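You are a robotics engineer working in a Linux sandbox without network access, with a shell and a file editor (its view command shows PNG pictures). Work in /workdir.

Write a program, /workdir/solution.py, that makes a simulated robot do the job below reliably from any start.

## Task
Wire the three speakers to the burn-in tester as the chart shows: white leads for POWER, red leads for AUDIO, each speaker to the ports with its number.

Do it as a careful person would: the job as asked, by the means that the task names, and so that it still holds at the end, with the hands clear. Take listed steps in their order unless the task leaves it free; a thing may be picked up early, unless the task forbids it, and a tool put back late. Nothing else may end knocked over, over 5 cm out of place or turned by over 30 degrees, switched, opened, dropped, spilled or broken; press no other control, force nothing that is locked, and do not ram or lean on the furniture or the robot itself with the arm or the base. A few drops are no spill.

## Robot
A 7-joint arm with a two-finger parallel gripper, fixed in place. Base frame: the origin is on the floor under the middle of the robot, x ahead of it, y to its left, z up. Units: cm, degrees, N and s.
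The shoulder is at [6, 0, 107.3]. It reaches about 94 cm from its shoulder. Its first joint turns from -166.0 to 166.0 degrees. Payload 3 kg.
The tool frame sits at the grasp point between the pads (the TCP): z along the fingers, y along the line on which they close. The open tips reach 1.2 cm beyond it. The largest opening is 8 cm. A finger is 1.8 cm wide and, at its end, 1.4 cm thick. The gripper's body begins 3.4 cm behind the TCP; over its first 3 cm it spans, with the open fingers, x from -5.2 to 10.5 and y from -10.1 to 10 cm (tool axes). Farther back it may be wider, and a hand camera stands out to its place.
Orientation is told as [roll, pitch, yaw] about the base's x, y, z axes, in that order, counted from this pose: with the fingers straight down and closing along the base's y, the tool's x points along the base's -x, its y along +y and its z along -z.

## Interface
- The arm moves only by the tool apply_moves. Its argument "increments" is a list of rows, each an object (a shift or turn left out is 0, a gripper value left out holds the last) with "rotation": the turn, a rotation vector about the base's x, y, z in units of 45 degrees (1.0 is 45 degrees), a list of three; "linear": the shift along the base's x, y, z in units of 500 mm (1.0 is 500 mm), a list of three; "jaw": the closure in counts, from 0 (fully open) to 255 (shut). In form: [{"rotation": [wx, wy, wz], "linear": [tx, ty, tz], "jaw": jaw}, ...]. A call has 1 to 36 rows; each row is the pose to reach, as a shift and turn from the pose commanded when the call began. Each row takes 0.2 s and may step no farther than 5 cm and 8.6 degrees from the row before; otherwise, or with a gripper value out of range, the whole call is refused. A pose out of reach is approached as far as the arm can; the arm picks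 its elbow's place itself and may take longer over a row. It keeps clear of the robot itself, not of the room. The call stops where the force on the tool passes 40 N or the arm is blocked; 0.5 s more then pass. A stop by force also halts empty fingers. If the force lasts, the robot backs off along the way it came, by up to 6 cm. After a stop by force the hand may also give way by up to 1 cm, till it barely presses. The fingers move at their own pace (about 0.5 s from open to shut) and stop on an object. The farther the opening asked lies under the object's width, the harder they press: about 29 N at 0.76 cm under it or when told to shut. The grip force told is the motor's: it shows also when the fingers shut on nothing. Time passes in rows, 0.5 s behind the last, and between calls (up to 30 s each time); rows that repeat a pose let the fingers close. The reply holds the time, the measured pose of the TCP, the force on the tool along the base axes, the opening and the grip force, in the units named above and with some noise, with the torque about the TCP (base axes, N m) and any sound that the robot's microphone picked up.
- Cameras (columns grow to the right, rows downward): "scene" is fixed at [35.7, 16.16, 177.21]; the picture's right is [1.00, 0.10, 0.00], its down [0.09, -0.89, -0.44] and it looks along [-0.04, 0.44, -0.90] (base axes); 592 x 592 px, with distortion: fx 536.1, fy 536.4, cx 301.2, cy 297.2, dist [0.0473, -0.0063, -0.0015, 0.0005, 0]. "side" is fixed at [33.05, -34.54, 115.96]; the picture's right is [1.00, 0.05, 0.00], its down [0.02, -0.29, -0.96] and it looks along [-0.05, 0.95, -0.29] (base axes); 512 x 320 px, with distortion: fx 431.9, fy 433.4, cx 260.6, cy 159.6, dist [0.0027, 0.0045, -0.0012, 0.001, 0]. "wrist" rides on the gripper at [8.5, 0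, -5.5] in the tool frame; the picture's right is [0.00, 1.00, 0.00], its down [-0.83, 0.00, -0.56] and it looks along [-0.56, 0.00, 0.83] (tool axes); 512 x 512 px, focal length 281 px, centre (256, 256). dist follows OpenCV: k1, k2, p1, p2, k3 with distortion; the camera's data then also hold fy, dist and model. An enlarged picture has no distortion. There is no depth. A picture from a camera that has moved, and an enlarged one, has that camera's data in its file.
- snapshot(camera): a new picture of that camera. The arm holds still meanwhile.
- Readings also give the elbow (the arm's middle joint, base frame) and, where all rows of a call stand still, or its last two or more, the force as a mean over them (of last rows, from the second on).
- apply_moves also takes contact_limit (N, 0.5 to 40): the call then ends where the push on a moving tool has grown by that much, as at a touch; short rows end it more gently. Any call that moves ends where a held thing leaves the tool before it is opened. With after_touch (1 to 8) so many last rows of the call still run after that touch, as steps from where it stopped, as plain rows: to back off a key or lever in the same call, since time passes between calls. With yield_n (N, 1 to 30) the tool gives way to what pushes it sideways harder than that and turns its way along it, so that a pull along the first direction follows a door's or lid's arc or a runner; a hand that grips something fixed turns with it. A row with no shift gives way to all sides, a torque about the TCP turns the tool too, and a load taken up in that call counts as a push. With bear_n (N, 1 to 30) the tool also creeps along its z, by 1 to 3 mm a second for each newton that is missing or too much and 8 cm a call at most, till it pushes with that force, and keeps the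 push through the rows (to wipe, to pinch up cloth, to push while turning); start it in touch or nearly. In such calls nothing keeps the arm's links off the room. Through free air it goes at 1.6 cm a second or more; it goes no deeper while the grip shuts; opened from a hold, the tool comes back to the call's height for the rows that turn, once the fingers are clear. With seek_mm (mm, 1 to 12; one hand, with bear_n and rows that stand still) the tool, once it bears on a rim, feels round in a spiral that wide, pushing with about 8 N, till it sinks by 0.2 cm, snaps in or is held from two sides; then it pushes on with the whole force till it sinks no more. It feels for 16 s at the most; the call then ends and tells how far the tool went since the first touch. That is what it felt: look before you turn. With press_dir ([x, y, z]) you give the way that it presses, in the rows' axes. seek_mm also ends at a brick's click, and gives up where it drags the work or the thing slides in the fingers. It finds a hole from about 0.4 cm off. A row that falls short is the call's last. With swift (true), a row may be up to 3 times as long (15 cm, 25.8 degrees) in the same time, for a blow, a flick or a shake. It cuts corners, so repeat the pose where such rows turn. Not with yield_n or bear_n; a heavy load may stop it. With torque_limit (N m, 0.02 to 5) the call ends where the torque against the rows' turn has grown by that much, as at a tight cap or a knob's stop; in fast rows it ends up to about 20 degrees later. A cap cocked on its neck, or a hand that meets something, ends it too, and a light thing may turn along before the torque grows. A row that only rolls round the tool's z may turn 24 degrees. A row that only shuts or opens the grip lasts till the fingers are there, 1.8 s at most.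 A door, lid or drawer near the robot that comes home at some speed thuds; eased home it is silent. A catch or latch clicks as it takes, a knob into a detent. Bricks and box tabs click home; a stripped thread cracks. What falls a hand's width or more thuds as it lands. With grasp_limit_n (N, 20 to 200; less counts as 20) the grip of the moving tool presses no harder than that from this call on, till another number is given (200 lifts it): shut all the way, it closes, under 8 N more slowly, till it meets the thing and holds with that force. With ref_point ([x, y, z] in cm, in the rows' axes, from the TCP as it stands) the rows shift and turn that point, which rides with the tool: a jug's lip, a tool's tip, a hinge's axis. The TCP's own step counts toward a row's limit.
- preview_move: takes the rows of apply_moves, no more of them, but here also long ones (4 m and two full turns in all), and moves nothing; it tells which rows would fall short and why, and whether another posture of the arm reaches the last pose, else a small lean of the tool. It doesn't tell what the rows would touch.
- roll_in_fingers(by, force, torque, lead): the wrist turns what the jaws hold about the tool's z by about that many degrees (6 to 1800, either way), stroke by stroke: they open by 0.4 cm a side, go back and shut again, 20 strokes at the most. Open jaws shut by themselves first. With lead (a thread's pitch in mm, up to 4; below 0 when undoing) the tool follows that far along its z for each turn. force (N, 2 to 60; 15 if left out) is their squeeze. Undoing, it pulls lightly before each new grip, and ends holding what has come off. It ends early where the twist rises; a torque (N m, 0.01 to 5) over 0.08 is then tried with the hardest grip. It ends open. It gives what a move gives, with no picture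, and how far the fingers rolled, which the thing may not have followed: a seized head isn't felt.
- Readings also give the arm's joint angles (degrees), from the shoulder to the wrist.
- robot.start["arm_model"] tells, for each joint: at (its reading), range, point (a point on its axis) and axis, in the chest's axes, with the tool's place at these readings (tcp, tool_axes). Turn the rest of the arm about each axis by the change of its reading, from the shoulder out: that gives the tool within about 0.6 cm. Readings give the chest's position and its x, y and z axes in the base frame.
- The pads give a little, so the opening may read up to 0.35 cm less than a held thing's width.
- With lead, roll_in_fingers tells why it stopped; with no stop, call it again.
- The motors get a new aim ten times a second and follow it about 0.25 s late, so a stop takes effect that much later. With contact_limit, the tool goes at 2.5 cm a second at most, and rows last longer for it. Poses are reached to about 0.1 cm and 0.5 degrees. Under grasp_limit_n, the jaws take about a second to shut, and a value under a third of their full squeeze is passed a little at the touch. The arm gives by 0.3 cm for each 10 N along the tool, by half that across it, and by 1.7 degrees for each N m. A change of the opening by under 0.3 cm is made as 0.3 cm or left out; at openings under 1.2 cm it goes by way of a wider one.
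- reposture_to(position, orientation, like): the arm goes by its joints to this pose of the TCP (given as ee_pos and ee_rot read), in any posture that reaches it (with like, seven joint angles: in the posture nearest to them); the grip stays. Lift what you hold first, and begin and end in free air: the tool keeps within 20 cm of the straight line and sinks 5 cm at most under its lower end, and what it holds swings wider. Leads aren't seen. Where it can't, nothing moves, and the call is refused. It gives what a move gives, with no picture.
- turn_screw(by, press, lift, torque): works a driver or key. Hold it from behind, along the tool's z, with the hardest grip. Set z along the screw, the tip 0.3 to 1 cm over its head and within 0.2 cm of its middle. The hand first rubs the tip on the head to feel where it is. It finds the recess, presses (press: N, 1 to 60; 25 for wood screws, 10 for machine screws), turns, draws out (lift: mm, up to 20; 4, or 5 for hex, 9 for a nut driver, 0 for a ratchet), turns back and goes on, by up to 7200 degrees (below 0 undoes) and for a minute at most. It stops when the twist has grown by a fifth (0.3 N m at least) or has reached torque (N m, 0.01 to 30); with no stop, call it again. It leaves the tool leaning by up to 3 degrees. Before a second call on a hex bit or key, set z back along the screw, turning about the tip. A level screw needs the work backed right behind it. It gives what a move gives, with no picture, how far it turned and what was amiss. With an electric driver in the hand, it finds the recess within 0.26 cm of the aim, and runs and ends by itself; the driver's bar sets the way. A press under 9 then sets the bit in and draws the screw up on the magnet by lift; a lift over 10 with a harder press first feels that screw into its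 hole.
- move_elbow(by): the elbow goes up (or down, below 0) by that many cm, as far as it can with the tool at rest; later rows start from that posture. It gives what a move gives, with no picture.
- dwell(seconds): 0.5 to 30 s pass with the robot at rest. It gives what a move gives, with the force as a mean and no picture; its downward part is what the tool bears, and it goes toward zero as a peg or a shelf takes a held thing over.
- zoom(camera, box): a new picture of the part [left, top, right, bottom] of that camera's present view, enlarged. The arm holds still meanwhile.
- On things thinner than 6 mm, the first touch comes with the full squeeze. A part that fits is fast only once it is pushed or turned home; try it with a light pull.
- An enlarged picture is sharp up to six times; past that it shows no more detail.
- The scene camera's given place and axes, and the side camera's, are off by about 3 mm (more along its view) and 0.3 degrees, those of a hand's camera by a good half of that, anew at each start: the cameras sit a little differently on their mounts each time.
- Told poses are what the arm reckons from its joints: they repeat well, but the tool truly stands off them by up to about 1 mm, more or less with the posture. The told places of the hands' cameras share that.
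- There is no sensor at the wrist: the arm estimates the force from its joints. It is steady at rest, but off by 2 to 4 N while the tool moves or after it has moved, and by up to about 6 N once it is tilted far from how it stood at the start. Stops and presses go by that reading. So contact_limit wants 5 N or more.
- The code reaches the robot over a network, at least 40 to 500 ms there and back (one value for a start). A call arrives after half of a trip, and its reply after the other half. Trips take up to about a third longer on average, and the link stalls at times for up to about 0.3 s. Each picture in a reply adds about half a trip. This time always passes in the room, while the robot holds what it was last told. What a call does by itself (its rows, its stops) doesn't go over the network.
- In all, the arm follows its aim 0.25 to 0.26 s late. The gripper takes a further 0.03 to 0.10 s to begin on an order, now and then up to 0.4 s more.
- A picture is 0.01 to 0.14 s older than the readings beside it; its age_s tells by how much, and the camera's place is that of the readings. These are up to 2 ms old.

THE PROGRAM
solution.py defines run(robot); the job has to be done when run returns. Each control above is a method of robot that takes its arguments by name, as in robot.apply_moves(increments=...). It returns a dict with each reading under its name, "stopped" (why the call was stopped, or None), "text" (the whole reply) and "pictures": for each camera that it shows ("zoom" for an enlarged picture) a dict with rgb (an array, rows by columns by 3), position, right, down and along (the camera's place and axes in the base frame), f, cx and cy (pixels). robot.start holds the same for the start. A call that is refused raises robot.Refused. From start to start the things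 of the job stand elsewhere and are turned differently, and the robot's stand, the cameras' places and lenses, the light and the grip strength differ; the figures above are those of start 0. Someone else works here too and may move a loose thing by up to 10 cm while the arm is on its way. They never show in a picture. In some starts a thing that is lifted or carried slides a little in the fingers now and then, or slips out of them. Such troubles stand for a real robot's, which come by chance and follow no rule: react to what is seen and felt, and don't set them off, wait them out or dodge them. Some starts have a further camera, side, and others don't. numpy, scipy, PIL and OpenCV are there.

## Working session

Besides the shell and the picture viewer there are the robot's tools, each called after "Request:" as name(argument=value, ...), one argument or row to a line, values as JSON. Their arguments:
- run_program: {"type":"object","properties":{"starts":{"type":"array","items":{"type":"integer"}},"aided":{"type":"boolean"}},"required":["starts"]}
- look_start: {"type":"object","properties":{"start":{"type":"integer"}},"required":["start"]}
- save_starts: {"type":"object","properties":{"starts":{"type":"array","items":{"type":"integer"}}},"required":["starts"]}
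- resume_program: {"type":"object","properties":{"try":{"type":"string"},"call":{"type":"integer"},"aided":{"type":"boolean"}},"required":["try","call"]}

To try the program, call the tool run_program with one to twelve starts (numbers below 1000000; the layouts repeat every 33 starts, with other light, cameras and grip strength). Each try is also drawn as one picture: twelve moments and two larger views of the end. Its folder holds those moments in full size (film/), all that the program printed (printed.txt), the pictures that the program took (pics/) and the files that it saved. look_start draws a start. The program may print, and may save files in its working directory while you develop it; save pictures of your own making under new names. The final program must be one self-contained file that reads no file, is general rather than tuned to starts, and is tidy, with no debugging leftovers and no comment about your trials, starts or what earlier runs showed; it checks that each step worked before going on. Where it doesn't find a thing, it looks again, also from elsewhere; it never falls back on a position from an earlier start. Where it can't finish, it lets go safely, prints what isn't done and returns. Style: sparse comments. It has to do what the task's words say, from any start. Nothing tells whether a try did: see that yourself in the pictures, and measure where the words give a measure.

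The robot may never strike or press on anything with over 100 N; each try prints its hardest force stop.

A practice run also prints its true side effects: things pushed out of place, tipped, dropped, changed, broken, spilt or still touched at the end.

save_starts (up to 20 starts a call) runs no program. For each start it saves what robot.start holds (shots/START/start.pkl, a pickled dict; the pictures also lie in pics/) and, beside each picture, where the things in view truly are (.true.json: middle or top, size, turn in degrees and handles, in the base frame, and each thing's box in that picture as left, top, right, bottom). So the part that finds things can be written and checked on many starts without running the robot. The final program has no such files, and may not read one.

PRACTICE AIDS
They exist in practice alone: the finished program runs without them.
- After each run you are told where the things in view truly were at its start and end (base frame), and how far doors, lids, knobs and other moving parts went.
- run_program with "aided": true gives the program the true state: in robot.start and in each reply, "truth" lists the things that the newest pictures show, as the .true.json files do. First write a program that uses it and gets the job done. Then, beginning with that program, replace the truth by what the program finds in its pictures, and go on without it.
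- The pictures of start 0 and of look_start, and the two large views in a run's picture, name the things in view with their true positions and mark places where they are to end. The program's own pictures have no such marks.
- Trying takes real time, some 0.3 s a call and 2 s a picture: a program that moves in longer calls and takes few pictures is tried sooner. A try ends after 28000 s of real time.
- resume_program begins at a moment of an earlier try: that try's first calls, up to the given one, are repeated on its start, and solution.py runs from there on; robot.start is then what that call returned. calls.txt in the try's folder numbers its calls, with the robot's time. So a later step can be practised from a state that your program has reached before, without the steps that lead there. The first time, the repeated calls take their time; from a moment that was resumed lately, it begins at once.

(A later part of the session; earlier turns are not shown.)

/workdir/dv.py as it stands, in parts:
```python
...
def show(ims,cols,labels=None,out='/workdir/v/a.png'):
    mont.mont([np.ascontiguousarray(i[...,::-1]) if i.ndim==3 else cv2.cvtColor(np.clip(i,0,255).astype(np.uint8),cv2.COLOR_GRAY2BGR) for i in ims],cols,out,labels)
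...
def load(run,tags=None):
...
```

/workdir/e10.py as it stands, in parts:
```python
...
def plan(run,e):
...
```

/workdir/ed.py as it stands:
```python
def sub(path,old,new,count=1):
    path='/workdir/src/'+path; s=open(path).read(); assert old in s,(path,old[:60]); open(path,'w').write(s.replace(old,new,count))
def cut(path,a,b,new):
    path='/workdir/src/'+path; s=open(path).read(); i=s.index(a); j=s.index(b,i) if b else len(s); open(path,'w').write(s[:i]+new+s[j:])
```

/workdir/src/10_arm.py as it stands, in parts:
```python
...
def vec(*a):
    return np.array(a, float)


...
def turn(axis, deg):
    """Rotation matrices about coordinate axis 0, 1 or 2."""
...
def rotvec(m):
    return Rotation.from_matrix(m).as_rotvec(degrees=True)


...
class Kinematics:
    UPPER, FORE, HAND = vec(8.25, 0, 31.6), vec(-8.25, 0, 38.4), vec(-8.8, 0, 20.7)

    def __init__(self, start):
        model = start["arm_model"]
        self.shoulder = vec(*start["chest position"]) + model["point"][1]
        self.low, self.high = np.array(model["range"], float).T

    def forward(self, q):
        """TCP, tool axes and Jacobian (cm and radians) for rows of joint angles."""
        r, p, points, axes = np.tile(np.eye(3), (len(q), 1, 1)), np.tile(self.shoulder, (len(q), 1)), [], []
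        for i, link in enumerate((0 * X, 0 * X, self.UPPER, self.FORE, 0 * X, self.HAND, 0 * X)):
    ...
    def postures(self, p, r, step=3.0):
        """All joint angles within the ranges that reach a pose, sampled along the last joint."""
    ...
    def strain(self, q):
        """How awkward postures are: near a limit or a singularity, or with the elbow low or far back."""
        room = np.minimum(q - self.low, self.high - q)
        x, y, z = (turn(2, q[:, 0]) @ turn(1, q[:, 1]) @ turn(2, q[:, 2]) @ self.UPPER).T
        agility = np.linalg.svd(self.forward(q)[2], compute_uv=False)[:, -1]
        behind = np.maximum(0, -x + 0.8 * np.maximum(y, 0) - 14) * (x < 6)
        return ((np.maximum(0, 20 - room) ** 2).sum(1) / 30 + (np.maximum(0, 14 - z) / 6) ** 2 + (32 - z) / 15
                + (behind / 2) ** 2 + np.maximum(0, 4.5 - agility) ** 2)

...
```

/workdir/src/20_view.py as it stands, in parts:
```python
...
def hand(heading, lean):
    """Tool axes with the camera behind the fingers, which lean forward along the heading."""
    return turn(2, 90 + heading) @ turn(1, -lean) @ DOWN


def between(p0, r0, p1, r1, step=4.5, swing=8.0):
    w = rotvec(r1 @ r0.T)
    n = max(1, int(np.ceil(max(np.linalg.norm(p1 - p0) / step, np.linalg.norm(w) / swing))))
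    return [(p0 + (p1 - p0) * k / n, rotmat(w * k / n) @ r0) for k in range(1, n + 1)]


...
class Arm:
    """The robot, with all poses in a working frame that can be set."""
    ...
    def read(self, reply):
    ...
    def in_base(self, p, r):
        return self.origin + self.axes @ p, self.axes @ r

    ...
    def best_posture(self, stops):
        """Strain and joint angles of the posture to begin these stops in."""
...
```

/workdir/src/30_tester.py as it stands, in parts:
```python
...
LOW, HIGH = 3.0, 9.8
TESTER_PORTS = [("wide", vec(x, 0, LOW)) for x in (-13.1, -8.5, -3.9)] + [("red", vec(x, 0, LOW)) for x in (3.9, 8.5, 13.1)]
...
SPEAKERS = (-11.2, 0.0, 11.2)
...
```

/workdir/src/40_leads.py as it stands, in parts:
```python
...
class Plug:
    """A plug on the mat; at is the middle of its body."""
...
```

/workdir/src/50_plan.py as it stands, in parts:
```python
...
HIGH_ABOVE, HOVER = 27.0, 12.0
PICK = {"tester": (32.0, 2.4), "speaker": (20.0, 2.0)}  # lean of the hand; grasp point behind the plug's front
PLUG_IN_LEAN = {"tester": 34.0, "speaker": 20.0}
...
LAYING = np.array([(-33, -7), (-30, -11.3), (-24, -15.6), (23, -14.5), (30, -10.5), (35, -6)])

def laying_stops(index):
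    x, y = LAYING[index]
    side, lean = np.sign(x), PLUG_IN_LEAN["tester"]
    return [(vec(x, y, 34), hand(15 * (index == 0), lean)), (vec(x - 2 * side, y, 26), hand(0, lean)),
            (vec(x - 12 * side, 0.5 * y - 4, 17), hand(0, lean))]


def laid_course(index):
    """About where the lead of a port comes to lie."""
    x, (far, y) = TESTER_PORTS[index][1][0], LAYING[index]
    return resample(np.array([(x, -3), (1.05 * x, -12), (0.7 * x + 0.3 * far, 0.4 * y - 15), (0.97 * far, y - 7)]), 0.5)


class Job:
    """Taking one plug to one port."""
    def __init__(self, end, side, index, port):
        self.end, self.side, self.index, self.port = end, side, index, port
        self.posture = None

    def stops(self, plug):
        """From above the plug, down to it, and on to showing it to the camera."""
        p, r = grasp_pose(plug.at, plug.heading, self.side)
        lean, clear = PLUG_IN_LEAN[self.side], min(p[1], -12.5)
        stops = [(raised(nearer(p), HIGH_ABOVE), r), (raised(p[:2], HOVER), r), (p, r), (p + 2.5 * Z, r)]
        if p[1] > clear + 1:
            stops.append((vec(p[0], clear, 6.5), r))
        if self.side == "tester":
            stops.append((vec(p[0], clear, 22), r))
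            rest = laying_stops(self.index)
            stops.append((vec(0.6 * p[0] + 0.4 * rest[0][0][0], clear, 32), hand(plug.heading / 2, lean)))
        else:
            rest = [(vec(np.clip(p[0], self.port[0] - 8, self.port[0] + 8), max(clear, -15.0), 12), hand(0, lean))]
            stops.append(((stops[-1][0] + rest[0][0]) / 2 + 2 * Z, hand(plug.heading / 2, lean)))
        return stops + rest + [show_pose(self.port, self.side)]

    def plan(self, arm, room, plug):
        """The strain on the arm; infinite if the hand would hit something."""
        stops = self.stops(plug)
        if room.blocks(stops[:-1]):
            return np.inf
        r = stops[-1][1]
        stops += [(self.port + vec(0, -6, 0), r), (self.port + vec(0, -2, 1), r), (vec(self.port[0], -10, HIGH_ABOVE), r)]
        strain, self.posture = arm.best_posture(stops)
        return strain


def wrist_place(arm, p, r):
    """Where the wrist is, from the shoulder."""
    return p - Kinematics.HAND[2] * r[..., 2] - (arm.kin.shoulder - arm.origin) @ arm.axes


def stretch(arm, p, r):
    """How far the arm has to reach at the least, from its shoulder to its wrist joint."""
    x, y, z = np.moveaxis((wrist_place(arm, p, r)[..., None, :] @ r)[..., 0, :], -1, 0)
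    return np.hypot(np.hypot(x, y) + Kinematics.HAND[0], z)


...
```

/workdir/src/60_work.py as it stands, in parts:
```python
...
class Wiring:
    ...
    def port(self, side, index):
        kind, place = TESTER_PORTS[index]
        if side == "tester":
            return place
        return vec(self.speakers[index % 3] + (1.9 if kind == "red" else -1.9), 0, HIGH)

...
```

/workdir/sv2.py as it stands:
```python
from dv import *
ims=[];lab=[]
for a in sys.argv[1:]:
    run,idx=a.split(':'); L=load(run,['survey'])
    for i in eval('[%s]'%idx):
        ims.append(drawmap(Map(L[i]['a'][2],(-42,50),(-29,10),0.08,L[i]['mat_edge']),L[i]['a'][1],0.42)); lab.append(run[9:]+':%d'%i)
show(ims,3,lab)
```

Request:
resume_program(
  try="017_start22",
  call=564,
  aided=true,
)

```text
start 22: the program ran to its end; ended at 925 s after 43 calls; force stops 0; side effects: none; picture: runs/027_start22/film.png
truly, at the start (base frame, cm): white power lead middle [24.1, 56.5, 74.2]; wide white plug middle [13.9, 67.6, 74.4], turned 42.0 degrees; slim white plug middle [34.2, 45.4, 74.4], turned -138.0 degrees; red audio lead middle [62.0, 33.7, 74.5]; red plug middle [60.0, 48.9, 74.5], turned -179.0 degrees; red plug middle [67.1, 19.3, 74.5], turned 28.0 degrees; white power lead middle [29.0, 66.8, 74.4]; wide white plug middle [23.2, 80.7, 74.4], turned 24.0 degrees; slim white plug middle [35.1, 53.1, 74.4], turned -152.0 degrees; red audio lead middle [50.7, 38.2, 74.3]; red plug middle [41.3, 50.4, 74.5], turned 35.0 degrees; red plug middle [60.5, 26.3, 74.5], turned -140.0 degrees; white power lead middle [28.9, 67.5, 74.2]; wide white plug middle [18.3, 78.2, 74.4], turned 35.0 degrees; slim white plug middle [39.3, 56.8, 74.4], turned -148.0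 degrees; red audio lead middle [54.1, 53.2, 74.7]
truly, at the end (base frame, cm): white power lead middle [30.1, 63.5, 76.6]; wide white plug middle [42.7, 67.5, 77.0], turned -46.0 degrees; slim white plug middle [24.5, 60.5, 74.4], turned 27.0 degrees; red audio lead middle [41.0, 59.8, 78.7]; red plug middle [42.4, 68.3, 83.8], turned -45.0 degrees; red plug middle [51.7, 58.9, 77.0], turned -45.0 degrees; white power lead middle [34.3, 64.6, 79.4]; wide white plug middle [39.6, 70.7, 77.0], turned -41.0 degrees; slim white plug middle [39.4, 70.8, 83.8], turned -47.0 degrees; red audio lead middle [45.9, 54.2, 79.2]; red plug middle [55.0, 55.7, 77.0], turned -45.0 degrees; red plug middle [50.3, 60.4, 83.8], turned -44.0 degrees; white power lead middle [45.2, 55.1, 79.4]; wide white plug middle [46.1, 64.3, 77.0], turned -45.0 degrees; slim white plug middle [55.3, 54.8, 83.8], turned -43.0 degrees; red audio lead middle [52.5, 47.0, 78.8]
seen slim [  3.97 -19.6    0.58] yaw -63
plan 1 0 76 [-21.99 -13.28  12.  ]
width 0.75
seen slim [-12.51 -18.8    0.28] yaw 114
plan 4 0 76 [-21.99 -13.27  12.  ]
width 0.75
seen slim [-16.47 -19.22   0.28] yaw 72
```

```bash
cd /workdir; cat > t6.py <<'E'
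from dv import *
import sys
L=load(sys.argv[1],['shot'])
show([cv2.resize(e['a'][0].rgb,(320,320),interpolation=cv2.INTER_AREA) for e in L],5,[e['a'][1] for e in L])
E
python3 t6.py 027_start22; cp v/a.png v/b.png; python3 sv2.py 027_start22:0,1,2
```

```text
(no output)
```

View /workdir/v/b.png

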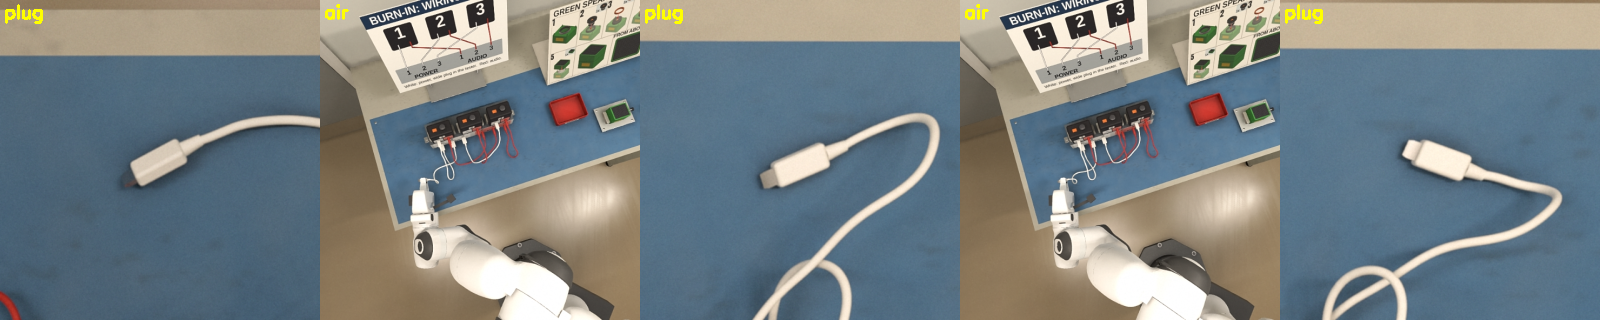

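View /workdir/v/a.png

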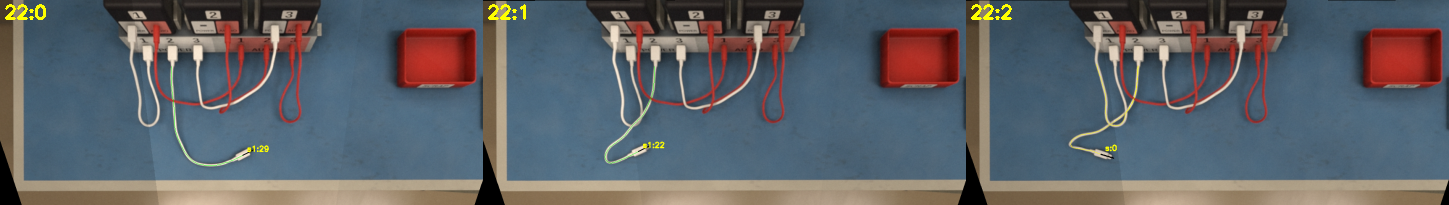

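```bash
cd /workdir; cat ed.py; cat > t7.py <<'E'
from dv import *
F=pickle.load(open('frames.pkl','rb'))
print(type(F), list(F.items())[0] if isinstance(F,dict) else F[0])
E
python3 t7.py
```

```text
def sub(path,old,new,count=1):
    path='/workdir/src/'+path; s=open(path).read(); assert old in s,(path,old[:60]); open(path,'w').write(s.replace(old,new,count))
def cut(path,a,b,new):
    path='/workdir/src/'+path; s=open(path).read(); i=s.index(a); j=s.index(b,i) if b else len(s); open(path,'w').write(s[:i]+new+s[j:])
<class 'dict'> (0, (array([42.33, 62.56, 74.  ]), array([ 0.7 , -0.71,  0.  ]), array([ 0.71,  0.7 , -0.  ])))
```

```bash
cd /workdir; cat > t7.py <<'E'
from dv import *
F=pickle.load(open('frames.pkl','rb'))
class FR: Refused=Exception
def mkarm(k,sh=None):
    r=FR(); r.start=pickle.load(open('shots/%d/start.pkl'%k,'rb')); a=Arm(r); o,x,y=F[k]; a.origin,a.axes=np.array(o),np.c_[x,y,Z]
    if sh is not None: a.origin=a.kin.shoulder-a.axes@sh
    a.read(a.reply); return a
class NoRoom:
    def blocks(s,st): return False
FAN=[(-32,-14,65),(-27,-18,90),(-19,-23,115),(21,-22,-115),(28,-17.5,-95),(33,-14,-75)]
class E: pass
def ev(a):
    out=[];out2=[]
    for i in range(6):
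        j=Job(E(),'tester',i,TESTER_PORTS[i][1]); out.append(j.plan(a,NoRoom(),Plug('red',(0,-15),0)))
        j=Job(E(),'speaker',i,vec(SPEAKERS[i%3]+(1.9 if i>2 else -1.9),0,HIGH)); out2.append(j.plan(a,NoRoom(),Plug('red',FAN[i][:2],FAN[i][2])))
    return np.round(out),np.round(out2)
if __name__=='__main__':
  rows=[]
  for k in range(33):
    a=mkarm(k); sh=(a.kin.shoulder-a.origin)@a.axes; rows.append((sh[0],k,sh.round(),round(rotvec(a.axes)[2]),*ev(a)))
  for r in sorted(rows,key=lambda r:r[0]): print(*r[1:])
E
python3 t7.py
```

```text
Traceback (most recent call last):
  File "/workdir/t7.py", line 21, in <module>
    a=mkarm(k); sh=(a.kin.shoulder-a.origin)@a.axes; rows.append((sh[0],k,sh.round(),round(rotvec(a.axes)[2]),*ev(a)))
  File "/workdir/t7.py", line 5, in mkarm
    r=FR(); r.start=pickle.load(open('shots/%d/start.pkl'%k,'rb')); a=Arm(r); o,x,y=F[k]; a.origin,a.axes=np.array(o),np.c_[x,y,Z]
                                                                                    ~^^^
KeyError: 18
```

```bash
cd /workdir; python3 - <<'E'
from dv import *
F=pickle.load(open('frames.pkl','rb'))
print(sorted(F))
e=load('017_start18',['survey'])[0]; F[18]=(e['origin'],e['axes'][:,0],e['axes'][:,1]); pickle.dump(F,open('frames.pkl','wb'))
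E
python3 t7.py
```

```text
[0, 1, 2, 3, 4, 5, 6, 7, 8, 9, 10, 11, 12, 13, 14, 15, 16, 17, 19, 20, 21, 22, 23, 24, 25, 26, 27, 28, 29, 30, 31, 32, 33, 34, 35, 36, 37, 38, 39]
18 [-30. -64.  33.] 0 [  4.   4.   4.   1.   2. 129.] [1. 1. 1. 1. 2. 4.]
6 [  9. -57.  33.] -90 [ 9.  9.  9. 33. 38. 39.] [1. 2. 2. 6. 3. 2.]
24 [  9. -62.  33.] -90 [ 7.  7.  7. 18. 21. 22.] [1. 1. 1. 2. 2. 2.]
10 [ 10. -59.  33.] -135 [ 4.  4.  4.  5.  6. 14.] [1. 1. 1. 2. 2. 2.]
1 [ 13. -65.  33.] -45 [ 7.  7.  7. 18. 20. 22.] [1. 1. 4. 5. 5. 3.]
30 [ 13. -60.  33.] -45 [ 7.  7.  7. 22. 27. 28.] [ 1.  2.  3. 19. 12.  9.]
22 [ 14. -75.  33.] -45 [3. 2. 2. 2. 2. 2.] [2. 1. 1. 2. 1. 1.]
19 [ 14. -60.  33.] -45 [ 9.  9.  9. 30. 35. 37.] [ 1.  2.  3. 18. 11. 10.]
25 [ 14. -55.  33.] -45 [ 6.  6.  6. 16. 16. 16.] [ 1.  2.  2. 27. 15. 16.]
17 [ 18. -65.  33.] -45 [5. 5. 5. 6. 6. 6.] [ 1.  1.  2. 10.  4.  4.]
23 [ 18. -65.  33.] -45 [6. 6. 6. 7. 7. 7.] [ 2.  1.  2. 11.  3.  4.]
29 [ 18. -70.  33.] -45 [3. 3. 3. 3. 3. 3.] [2. 1. 1. 8. 1. 1.]
12 [ 19. -55.  33.] -45 [11. 11. 11. 44. 54. 56.] [ 1.  2.  3. 27. 11. 27.]
2 [ 19. -64.  33.] -45 [10. 10. 10. 25. 24. 18.] [ 1.  1.  2. 15.  4.  5.]
0 [ 19. -70.  33.] -45 [3. 3. 3. 3. 3. 3.] [2. 1. 1. 7. 1. 1.]
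3 [ 20. -68.  33.] -90 [3. 3. 3. 3. 3. 3.] [2. 1. 1. 1. 1. 1.]
5 [ 23. -71.  33.] -45 [3. 3. 3. 3. 3. 3.] [ 4.  2.  1. 15.  1.  1.]
20 [ 23. -60.  33.] -45 [ 5.  5.  5. 11. 16. 16.] [ 2.  1.  4. 20. 16. 11.]
21 [ 23. -59.  33.] -45 [ 7.  7.  7. 20. 27. 30.] [ 2.  1.  3. 22. 15. 12.]
15 [ 23. -60.  33.] -45 [ 5.  5.  5. 12. 16. 16.] [ 2.  1.  3. 18. 15. 10.]
4 [ 24. -64.  33.] -45 [ 6.  6.  6. 10. 10. 10.] [ 2.  1.  1. 18.  6.  5.]
7 [ 24. -69.  33.] -90 [2. 2. 2. 4. 4. 4.] [2. 1. 1. 1. 1. 1.]
13 [ 24. -54.  33.] -45 [15. 15. 15. 46. 44. 67.] [ 1.  1.  3. 28. 13. 16.]
11 [ 24. -53.  33.] -90 [ 8.  8.  8. 23. 27. 29.] [ 1.  1.  4. 34. 14. 14.]
14 [ 24. -68.  33.] -90 [2. 2. 2. 6. 6. 6.] [2. 1. 1. 1. 1. 1.]
27 [ 24. -67.  33.] -90 [3. 3. 3. 8. 8. 8.] [2. 1. 1. 1. 1. 2.]
26 [ 25. -62.  33.] -90 [4. 4. 4. 7. 7. 7.] [1. 1. 1. 5. 2. 2.]
16 [ 28. -65.  33.] -45 [7. 6. 5. 9. 9. 9.] [ 4.  2.  1. 31.  8.  4.]
9 [ 28. -64.  33.] -45 [ 9.  7.  7. 11. 11. 11.] [ 4.  2.  1. 33. 10.  4.]
28 [ 29. -58.  33.] -90 [ 3.  3.  3. 12. 23. 22.] [ 1.  1.  2. 19.  4. 10.]
32 [ 29. -53.  33.] -90 [ 7.  8.  8. 14. 26. 27.] [ 1.  1.  3. 35. 16. 10.]
8 [ 29. -53.  33.] -90 [ 7.  8.  8. 14. 26. 27.] [ 1.  1.  3. 34. 15. 10.]
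31 [ 29. -58.  33.] -90 [ 2.  3.  3. 11. 15. 15.] [ 2.  1.  2. 19.  4.  8.]
```

```bash
cd /workdir; cat > t8.py <<'E'
from t7 import *
def along(a,stops):
    s,q=a.best_posture(stops); print('strain %.0f'%s); q=q[None]; k=a.kin
    for s0,s1 in zip([stops[0]]+stops,stops):
        worst=0
        for goal,goal_r in [a.in_base(*x) for x in between(*s0,*s1)]:
            for _ in range(4):
                p, r, jac = k.forward(q); miss = np.c_[goal - p, 20 * np.radians(rotvec(goal_r @ r.transpose(0, 2, 1)))]
                inv = jac.transpose(0, 2, 1) @ np.linalg.inv(jac @ jac.transpose(0, 2, 1) + 0.05 * np.eye(6)); q = q + np.clip(np.degrees((inv @ miss[..., None])[..., 0]), -15, 15)
            worst=max(worst,k.strain(q)[0])
        print(s1[0].round(),q[0].round(),'%.0f'%worst,'%.0f'%stretch(a,*s1))
if __name__=='__main__':
  print(mkarm(0).kin.low,mkarm(0).kin.high)
  for k,side,i,pl in ((13,'tester',5,(0,-15,0)),(11,'speaker',3,FAN[3])):
    a=mkarm(k); j=Job(E(),side,i,TESTER_PORTS[i][1] if side=='tester' else vec(SPEAKERS[i%3]+1.9,0,HIGH)); st=j.stops(Plug('red',pl[:2],pl[2])); r=st[-1][1]
    along(a,st+[(j.port + vec(0, -6, 0), r), (j.port + vec(0, -2, 1), r), (vec(j.port[0], -10, HIGH_ABOVE), r)])
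E
python3 t8.py
```

```text
[-164.  -99. -164.    6. -164.  -33. -209.] [164.  99. 164. 174. 164. 179. 119.]
strain 67
[  0. -17.  27.] [ -14.   90.  110.  154. -104.  101.   91.] 9 29
[  0. -16.  12.] [ -16.   90.   84.  155. -127.   90.   95.] 12 29
[  0. -16.   1.] [ -12.   90.   67.  149. -142.   83.  100.] 15 33
[  0. -16.   4.] [ -14.   90.   71.  151. -139.   84.   99.] 14 32
[  0. -16.  22.] [ -16.   90.  101.  155. -112.   97.   92.] 12 28
[ 14. -16.  32.] [-42.  99. 120. 162. -97.  98.  70.] 24 24
[35. -6. 34.] [ -57.  108.  116.  145. -101.   92.   36.] 41 34
[33. -6. 26.] [ -62.  112.  102.  150. -112.   88.   37.] 54 31
[23. -7. 17.] [ -57.  111.   85.  156. -129.   85.   50.] 55 29
[14. -7. 14.] [ -43.  112.   82.  154. -138.   90.   61.] 58 31
[13. -6.  3.] [ -42.  111.   66.  146. -151.   79.   64.] 61 36
[13. -2.  4.] [ -38.  114.   71.  140. -149.   80.   61.] 67 39
[ 13. -10.  27.] [ -33.  114.  107.  157. -119.  107.   63.] 63 28
strain 34
[ 20. -22.  27.] [-36. -45.  51. 156.  16.  67. 109.] 29 31
[ 20. -22.  12.] [-57. -23.  79. 163.  13.  37. 121.] 22 27
[ 20. -22.   1.] [-112.  -27.  136.  159.   18.   17.  121.] 29 29
[ 20. -22.   4.] [-103.  -23.  126.  161.   14.   21.  124.] 23 29
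[ 10. -18.  10.] [-70. -16. 101. 160. -16.  17. 104.] 20 29
[ -1. -15.  12.] [-93. -12. 126. 153. -29.   3.  64.] 2 32
[-9. -7. 15.] [-111.  -18.  148.  134.  -12.   15.   50.] 1 43
[-9. -6. 10.] [-116.  -27.  153.  131.   -7.    9.   48.] 3 44
[-9. -2. 11.] [-122.  -29.  157.  125.   -6.   12.   44.] 6 47
[ -9. -10.  27.] [-105.    2.  145.  135.  -25.   34.   59.] 3 42
```

```bash
cd /workdir; cat > p1.py <<'E'
from ed import *
cut('50_plan.py','def laying_stops(index):','def laid_course','''CARRYING = ((34, 0), (15, 0), (0, 0), (45, 40))  # lean and outward turn of the hand up there, to suit the arm's reach


def laying_stops(index, lean, outward):
    x, y = LAYING[index]
    side = np.sign(x)
    heading = -side * max(outward, 15 * (index == 0))
    return [(vec(x, y, 34), hand(heading, lean)), (vec(x - 2 * side, y, 26), hand(-side * outward, lean)),
            (vec(x - 12 * side, 0.5 * y - 4, 17), hand(0, (lean + PLUG_IN_LEAN["tester"]) / 2))]


''')
sub('50_plan.py','''        self.posture = None

    def stops''','''        self.posture, self.carrying = None, CARRYING[0]

    def stops''')
sub('50_plan.py','''            stops.append((vec(p[0], clear, 22), r))
            rest = laying_stops(self.index)
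''','''            lean = self.carrying[0]
            stops.append((vec(p[0], clear, 22), hand(plug.heading, min(lean, PICK[self.side][0]))))
            rest = laying_stops(self.index, *self.carrying)
''')
cut('50_plan.py','    def plan(self, arm, room, plug):','def wrist_place','''    def plan(self, arm, room, plug):
        """The strain on the arm; infinite if the hand would hit something."""
        best = np.inf, None, CARRYING[0]
        for self.carrying in CARRYING if self.side == "tester" else CARRYING[:1]:
            stops = self.stops(plug)
            if best[0] < 12 or room.blocks(stops[:-1]):
                continue
            r = stops[-1][1]
            stops += [(self.port + vec(0, -6, 0), r), (self.port + vec(0, -2, 1), r), (vec(self.port[0], -10, HIGH_ABOVE), r)]
            strain, posture = arm.best_posture(stops)
            if strain < best[0] - 3:
                best = strain, posture, self.carrying
        strain, self.posture, self.carrying = best
        return strain


''')
E
PYTHONPATH=. python3 p1.py; cat > t9.py <<'E'
from t7 import *
for k in (18,6,24,30,19,12,2,13,11,21,8,22):
    a=mkarm(k); out=[]
    for i,pl in ((0,(0,-15,0)),(0,(-20,-15,60)),(3,(0,-15,0)),(5,(0,-15,0)),(5,(20,-15,-60)),(5,(20,-15,40)),(4,(30,-15,0)),(4,(10,-18,90))):
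        j=Job(E(),'tester',i,TESTER_PORTS[i][1]); s=j.plan(a,NoRoom(),Plug('red',pl[:2],pl[2])); out.append('%3.0f/%-2d'%(s,j.carrying[0]))
    print('%2d'%k,((a.kin.shoulder-a.origin)@a.axes).round(),*out)
E
time python3 t9.py
```

```text
18 [-30. -64.  33.]   4/34   6/34   1/34   2/45   1/45   2/45   2/34   1/34
 6 [  9. -57.  33.]   9/34   7/34  16/45  21/0   12/15   2/34   7/34   1/34
24 [  9. -62.  33.]   7/34   6/34   8/15   7/15   6/15   2/34   4/34   2/34
30 [ 13. -60.  33.]   7/34  10/34   9/45  12/15  15/15   6/34   4/34   7/34
19 [ 14. -60.  33.]   9/34   7/34  14/45  21/45  15/15   5/34   5/34  11/34
12 [ 19. -55.  33.]  11/34  13/45  21/45  30/45  37/34   6/34   5/34   7/34
 2 [ 19. -64.  33.]  10/34   4/34  11/15  11/15  13/45   4/34   4/34   7/34
13 [ 24. -54.  33.]  15/34  10/34  20/45  34/15  55/45   6/34  27/0    7/34
11 [ 24. -53.  33.]   8/34   6/0   11/45   9/0   30/34   8/34  11/34   7/34
21 [ 23. -59.  33.]   7/34   8/34   9/45  14/45  36/34   6/34   2/34   8/34
 8 [ 29. -53.  33.]   7/34   4/34   9/0    9/15  30/0    7/34  21/15   9/34
22 [ 14. -75.  33.]   3/34   2/34   2/34   2/34   1/15   1/34   2/34   1/34
real	0m19.060s
user	0m18.210s
sys	0m0.116s
```

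```bash
cd /workdir; python3 - <<'E'
from t7 import *
for k in range(0,40):
    s=pickle.load(open('shots/%d/start.pkl'%k,'rb')); c=s['pictures']['scene']; a=mkarm(k)
    print(k,np.round(c['position']),round(rotvec(a.axes)[2]),a.origin.round()[:2],end=' | ' if k%3<2 else '\n')
E
ls runs/017_start15 runs/017_start15/film | head -30; python3 - <<'E'
import sys; sys.path.insert(0,'/workdir')
from dv import *
ims=[];lab=[]
for r in ('017_start15','017_start20','017_start11','017_start2','017_start9','017_start7','017_start18','016_start31'):
    f=sorted(glob.glob('/workdir/runs/%s/film/*'%r)); im=cv2.imread(f[3])[...,::-1]; ims.append(cv2.resize(im,(400,int(400*im.shape[0]/im.shape[1])),interpolation=cv2.INTER_AREA)); lab.append(r)
show(ims,4,lab)
E
```

```text
0 [ 36.  16. 177.] -45 [42. 63.] | 1 [ 39.  26. 187.] -45 [43. 55.] | 2 [ 31.  16. 182.] -45 [38. 59.]
3 [ 30.  45. 214.] -90 [74. 20.] | 4 [  8.  52. 187.] -45 [35. 62.] | 5 [  7.  31. 179.] -45 [40. 66.]
6 [ 39.  29. 184.] -90 [63.  9.] | 7 [ 38.  40. 182.] -90 [74. 24.] | 8 [ 35.  61. 180.] -90 [59. 29.]
9 [ 21.  21. 183.] -45 [31. 66.] | 10 [ 37.  10. 179.] -135 [ 55. -34.] | 11 [ 36.  36. 184.] -90 [59. 24.]
12 [  3.  50. 183.] -45 [32. 52.] | 13 [ -4.  32. 183.] -45 [28. 55.] | 14 [ 30.  11. 181.] -90 [74. 24.]
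15 [ 14.  35. 185.] -45 [32. 59.] | 16 [ 25.  41. 185.] -45 [32. 66.] | 17 [ 17.  52. 182.] -45 [40. 58.]
18 [-45.  16. 109.] 0 [36. 64.] | 19 [ 25.  64. 184.] -45 [39. 52.] | 20 [ 39.  19. 182.] -45 [32. 58.]
21 [ 25.  23. 179.] -45 [31. 58.] | 22 [ 27.  47. 186.] -45 [49. 63.] | 23 [  2.  55. 182.] -45 [39. 59.]
24 [ 31.   5. 179.] -90 [68. 10.] | 25 [ 13.  24. 185.] -45 [35. 48.] | 26 [ 24.  31. 182.] -90 [68. 25.]
27 [ 28.  30. 181.] -90 [73. 24.] | 28 [ 38.  45. 182.] -90 [64. 29.] | 29 [ 14.  54. 183.] -45 [42. 62.]
30 [ 30.  14. 184.] -45 [39. 51.] | 31 [ 36.  38. 189.] -90 [64. 29.] | 32 [ 29.  51. 182.] -90 [59. 29.]
33 [ 24.  46. 181.] -45 [42. 62.] | 34 [ 53.  10. 181.] -45 [42. 55.] | 35 [ 49.  17. 180.] -45 [39. 59.]
36 [ 48.   5. 184.] -90 [74. 19.] | 37 [  5.  27. 183.] -45 [35. 62.] | 38 [ 28.  25. 178.] -45 [39. 65.]
39 [ 37. -10. 186.] -90 [64.  9.] | runs/017_start15:
calls.txt
film
film.png
log.pkl
log.txt
pics
printed.txt
solution.py

runs/017_start15/film:
00_0s.png
01_0s.png
02_0s.png
03_0s.png
04_0s.png
05_0s.png
06_3s.png
07_3s.png
08_3s.png
09_3s.png
10_3s.png
11_3s.png
```

View /workdir/v/a.png

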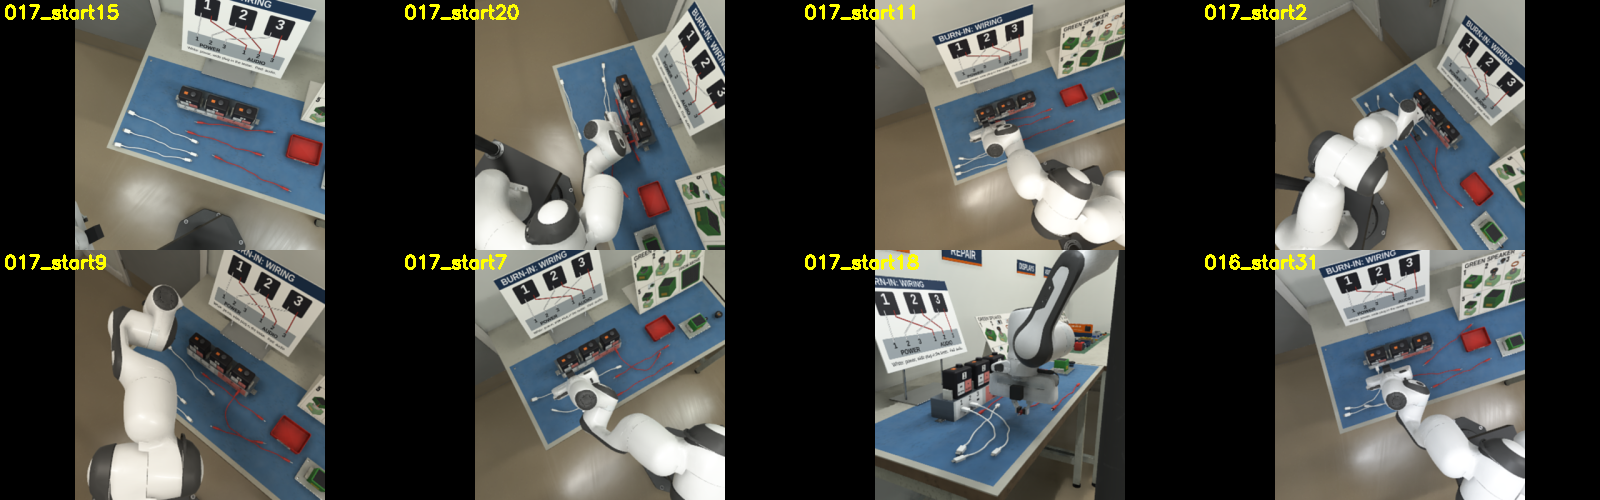

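```bash
cd /workdir; cat > t10.py <<'E'
from dv import *
def elb(q): q=np.atleast_2d(q); return (turn(2, q[:, 0]) @ turn(1, q[:, 1]) @ turn(2, q[:, 2]) @ Kinematics.UPPER)
im=np.full((500,500,3),255,np.uint8); c=lambda e:(int(250-e[1]*6),int(250-e[0]*6))
for run in sorted(glob.glob('runs/01[4-7]_*')):
    try: f=open(run+'/log.pkl','rb')
    except: continue
    while True:
        try: e=pickle.load(f)
        except Exception: break
        if not isinstance(e,dict) or 'q' not in e: break
        cv2.circle(im,c(elb(e['q'])[0]),1,(0,0,0),-1)
        if e['tag']=='refused':
            cv2.circle(im,c(elb(e['a'][1])[0]),4,(255,0,0),1); print(run[5:],elb(e['a'][0])[0].round(),elb(e['a'][1])[0].round())
cv2.circle(im,c((-17,18)),15,(0,160,0),2); cv2.circle(im,c((0,0)),5,(0,0,255),2)
show([im],1)
E
python3 t10.py
```

```text
017_start15 [-11.  -9.  29.] [ 3. -1. 33.]
017_start15 [-11.  -9.  29.] [-3. -6. 32.]
017_start15 [-11.  -9.  29.] [-6. -7. 31.]
017_start15 [-11.  -9.  29.] [-1. -4. 32.]
017_start20 [ 2.  3. 33.] [-13.  11.  28.]
017_start20 [-7.  1. 32.] [-13.  11.  28.]
017_start20 [-9.  3. 31.] [-13.  11.  28.]
017_start20 [-13.   8.  29.] [-13.  11.  28.]
017_start20 [-12.   9.  29.] [-13.  11.  28.]
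```

View /workdir/v/a.png

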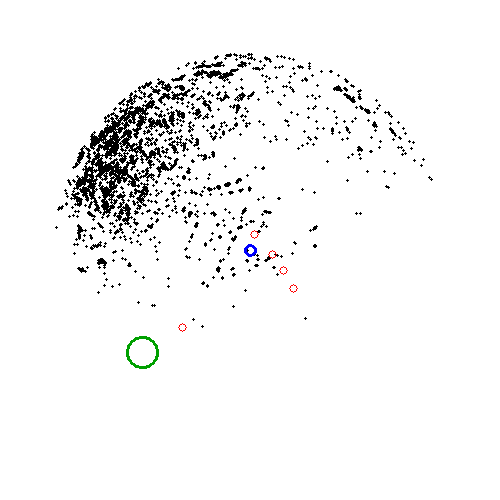

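```bash
cd /workdir; cat > p2.py <<'E'
from ed import *
sub('10_arm.py','''        behind = np.maximum(0, -x + 0.8 * np.maximum(y, 0) - 14) * (x < 6)
''','''        mast = np.hypot(x - self.MAST[0], y - self.MAST[1])
''')
sub('10_arm.py','''+ (behind / 2) ** 2 + np''','''+ np.maximum(0, 15.5 - mast) ** 2 + (np.maximum(0, -x - 14) / 4) ** 2 + np''')
sub('10_arm.py','''vec(-8.8, 0, 20.7)
''','''vec(-8.8, 0, 20.7)
    MAST = vec(-17, 18)  # the stand's mast, from the shoulder
''')
sub('10_arm.py','or with the elbow low or far back.','or with the elbow low, far back or by the mast.')
E
PYTHONPATH=. python3 p2.py; python3 t9.py; python3 t7.py | sed -n '1,8p;12,14p;22,24p;27,33p'
```

```text
18 [-30. -64.  33.]   4/34   6/34   1/34   2/45   1/45   2/45   2/34   1/34
 6 [  9. -57.  33.]   9/34   7/34  16/45  21/0   11/34   2/34   7/34   1/34
24 [  9. -62.  33.]   7/34   5/34   7/34  11/34   8/34   2/34   4/34   2/34
30 [ 13. -60.  33.]   7/34  10/34   9/45  12/15  10/15   6/34   4/34   7/34
19 [ 14. -60.  33.]   9/34   7/34  14/45  22/15   8/15   5/34   5/34  11/34
12 [ 19. -55.  33.]  11/34  13/45  21/45  32/15  28/0    6/34   5/34   7/34
 2 [ 19. -64.  33.]  10/34   4/34  11/15  11/15   9/45   4/34   4/34   7/34
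13 [ 24. -54.  33.]  15/34  10/34  20/45  34/15  40/0    6/34  27/0    7/34
11 [ 24. -53.  33.]   8/34   6/0   13/15  13/15  22/0    8/34  10/34   7/34
21 [ 23. -59.  33.]   7/34   8/34   9/45  14/45  14/15   6/34   2/34   8/34
 8 [ 29. -53.  33.]   7/34   4/34  14/34   4/15  32/15   7/34  21/15   9/34
22 [ 14. -75.  33.]   3/34   2/34   2/34   2/34  10/34   1/34   2/34   1/34
18 [-30. -64.  33.] 0 [4. 4. 4. 1. 2. 2.] [1. 1. 1. 1. 2. 4.]
6 [  9. -57.  33.] -90 [ 9.  9.  9. 16. 21. 21.] [1. 2. 2. 4. 2. 2.]
24 [  9. -62.  33.] -90 [ 7.  7.  7.  7. 11. 11.] [1. 1. 1. 2. 2. 2.]
10 [ 10. -59.  33.] -135 [4. 3. 3. 5. 6. 8.] [1. 1. 1. 2. 2. 2.]
1 [ 13. -65.  33.] -45 [7. 7. 7. 6. 6. 6.] [ 1.  1.  4. 13.  5.  3.]
30 [ 13. -60.  33.] -45 [ 7.  7.  7.  9. 12. 12.] [ 1.  2.  3. 28. 12. 10.]
22 [ 14. -75.  33.] -45 [3. 2. 2. 2. 2. 2.] [2. 1. 1. 1. 1. 1.]
19 [ 14. -60.  33.] -45 [ 9.  9.  9. 14. 18. 22.] [ 1.  2.  3. 32. 11. 11.]
29 [ 18. -70.  33.] -45 [3. 3. 3. 3. 3. 3.] [2. 1. 1. 8. 1. 1.]
12 [ 19. -55.  33.] -45 [11. 11. 11. 21. 27. 32.] [ 1.  2.  3. 34. 20. 27.]
2 [ 19. -64.  33.] -45 [10. 10. 10. 11. 11. 11.] [ 1.  1.  2. 21.  4.  5.]
7 [ 24. -69.  33.] -90 [2. 2. 2. 4. 4. 3.] [2. 1. 1. 1. 1. 1.]
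13 [ 24. -54.  33.] -45 [15. 15. 15. 20. 28. 34.] [ 1.  1.  3. 36. 20. 18.]
11 [ 24. -53.  33.] -90 [ 8.  8.  8. 13. 13. 13.] [ 1.  1.  4. 27. 10.  6.]
26 [ 25. -62.  33.] -90 [4. 4. 4. 7. 7. 7.] [1. 1. 1. 1. 2. 2.]
16 [ 28. -65.  33.] -45 [7. 6. 5. 9. 9. 9.] [ 3.  2.  1. 37. 14.  4.]
9 [ 28. -64.  33.] -45 [ 9.  7.  7. 11. 11. 11.] [ 3.  2.  1. 40. 17.  4.]
28 [ 29. -58.  33.] -90 [3. 3. 3. 8. 6. 6.] [1. 1. 2. 3. 2. 2.]
32 [ 29. -53.  33.] -90 [ 7.  4.  7. 15.  7.  4.] [ 1.  1.  3. 29. 15.  6.]
8 [ 29. -53.  33.] -90 [ 7.  4.  7. 14.  7.  4.] [ 1.  1.  3. 27. 14.  6.]
31 [ 29. -58.  33.] -90 [ 2.  2.  2. 11. 11. 11.] [2. 1. 1. 3. 2. 2.]
```

```bash
cd /workdir; cat > t11.py <<'E'
from t8 import *
for k,side,i,pl,c in ((13,'tester',5,(20,-15,-60),2),(13,'tester',5,(0,-15,0),1),(9,'speaker',3,FAN[3],0)):
    a=mkarm(k); j=Job(E(),side,i,TESTER_PORTS[i][1] if side=='tester' else vec(SPEAKERS[i%3]+1.9,0,HIGH)); j.carrying=CARRYING[c]; st=j.stops(Plug('red',pl[:2],pl[2])); r=st[-1][1]
    st+=[(j.port + vec(0, -6, 0), r), (j.port + vec(0, -2, 1), r), (vec(j.port[0], -10, HIGH_ABOVE), r)]
    along(a,st)
    for s in st[::2]:
        q=a.kin.postures(*a.in_base(*s)); v=a.kin.strain(q); print('   ',s[0].round(),q[v.argmin()].round(),'%.0f'%v.min())
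E
python3 t11.py
```

```text
strain 40
[ 19. -17.  27.] [ 23. -36.  41. 161. -13.  39.  85.] 2 28
[ 19. -16.  12.] [-30. -19.  90. 160. -44.  17. 119.] 19 28
[ 19. -16.   1.] [-60. -41. 124. 154. -40.  -2. 128.] 40 31
[ 19. -16.   4.] [-56. -36. 119. 156. -42.   2. 126.] 40 30
[ 19. -16.  22.] [-64.  39. 113. 152. -45.  55. 100.] 14 32
[ 25. -16.  32.] [-70.  55. 123. 144. -45.  78.  65.] 1 36
[35. -6. 34.] [-57.  55. 108. 124. -51.  84.  25.] 1 46
[33. -6. 26.] [-55.  56. 100. 130. -57.  75.  30.] 1 43
[23. -7. 17.] [-49.  53.  89. 146. -84.  49.  55.] 1 33
[14. -7. 14.] [ -33.   51.   81.  148. -117.   45.   91.] 1 31
[13. -6.  3.] [ -18.   61.   63.  140. -135.   48.  100.] 2 36
[13. -2.  4.] [ -16.   62.   63.  134. -131.   46.   95.] 2 39
[ 13. -10.  27.] [-56.  47. 113. 154. -89.  45.  76.] 1 28
    [ 19. -17.  27.] [ 45. -28.  17. 160. -34.  45. 100.] 1
    [ 19. -16.   1.] [106.  46. -29. 128. 143. -18. -44.] 2
    [ 19. -16.  22.] [ 68. -18. -17. 155.  -8.  42.  73.] 0
    [35. -6. 34.] [ 23.  -9.   8. 128.   2.  61. -14.] -0
    [23. -7. 17.] [-45.  15.  83. 150. -49.  17.  37.] 0
    [13. -6.  3.] [ -18.   61.   63.  140. -135.   48.  100.] 2
    [ 13. -10.  27.] [-84.  23. 136. 155. -72.  20.  70.] 0
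strain 34
[  0. -17.  27.] [ 54. -23.  25. 160. -29.  17.  61.] 1 29
[  0. -16.  12.] [   2.   20.   70.  149. -105.   32.  121.] 16 29
[  0. -16.   1.] [  17.   43.   53.  143. -126.   46.  130.] 34 33
[  0. -16.   4.] [  15.   38.   56.  145. -122.   44.  129.] 30 32
[  0. -16.  22.] [-35.  26. 111. 149. -55.  40.  74.] 17 33
[ 14. -16.  32.] [-62.  55. 128. 153. -55.  65.  56.] 1 31
[35. -6. 34.] [-67.  59. 112. 134. -60.  69.  28.] 1 40
[33. -6. 26.] [-64.  57. 102. 140. -69.  60.  34.] 1 37
[23. -7. 17.] [-51.  51.  87. 148. -95.  42.  63.] 1 31
[14. -7. 14.] [ -33.   51.   81.  148. -117.   45.   91.] 1 31
[13. -6.  3.] [ -19.   62.   63.  140. -135.   48.  100.] 2 36
[13. -2.  4.] [ -16.   63.   63.  134. -131.   46.   95.] 2 39
[ 13. -10.  27.] [-56.  48. 112. 154. -90.  46.  76.] 1 28
    [  0. -17.  27.] [110. -24. -32. 155. -64.  32.  85.] 0
    [  0. -16.   1.] [ 101.   30.  -23.  135. -135.   11. -188.] 1
    [  0. -16.  22.] [ 79. -10.  -2. 153. -19.  26.  49.] -0
    [35. -6. 34.] [ 31. -16.   0. 139.   5.  42. -17.] -0
    [23. -7. 17.] [-45.  21.  80. 148. -79.  15.  61.] 0
    [13. -6.  3.] [ -18.   61.   63.  140. -135.   48.  100.] 2
    [ 13. -10.  27.] [-84.  23. 136. 155. -72.  20.  70.] 0
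strain 40
[ 20. -22.  27.] [-14. -27.  72. 136.  10.  65. 118.] 40 42
[ 20. -22.  12.] [-50. -25. 113. 141.  12.  43. 122.] 37 39
[ 20. -22.   1.] [-68. -39. 136. 138.  26.  32. 116.] 25 41
[ 20. -22.   4.] [-64. -35. 131. 139.  23.  34. 117.] 15 40
[ 10. -18.  10.] [-54. -26. 129. 139.   1.  23.  89.] 19 40
[ -1. -15.  12.] [-75. -23. 153. 133.  -8.  10.  43.] 16 43
[-9. -7. 15.] [-81. -32. 159. 110.  -3.  24.  40.] 8 54
[-9. -6. 10.] [-83. -40. 161. 106.  -1.  20.  40.] 10 56
[-9. -2. 11.] [-87. -43. 163.  98.   0.  24.  37.] 12 59
[ -9. -10.  27.] [-75. -17. 156. 112.  -8.  36.  43.] 11 53
    [ 20. -22.  27.] [ -31.   47.  104.  131.  -52.   91. -191.] 1
    [ 20. -22.   1.] [  19.   33.   37.  134.  -55.   46. -188.] 1
    [ 10. -18.  10.] [-66. -22. 138. 139. -14.  24. 100.] 1
    [-9. -7. 15.] [ 83.  30.  -4. 109. -21.  26.  52.] 1
    [-9. -2. 11.] [ 80.  41.  -3.  97. -20.  26.  49.] 1
```

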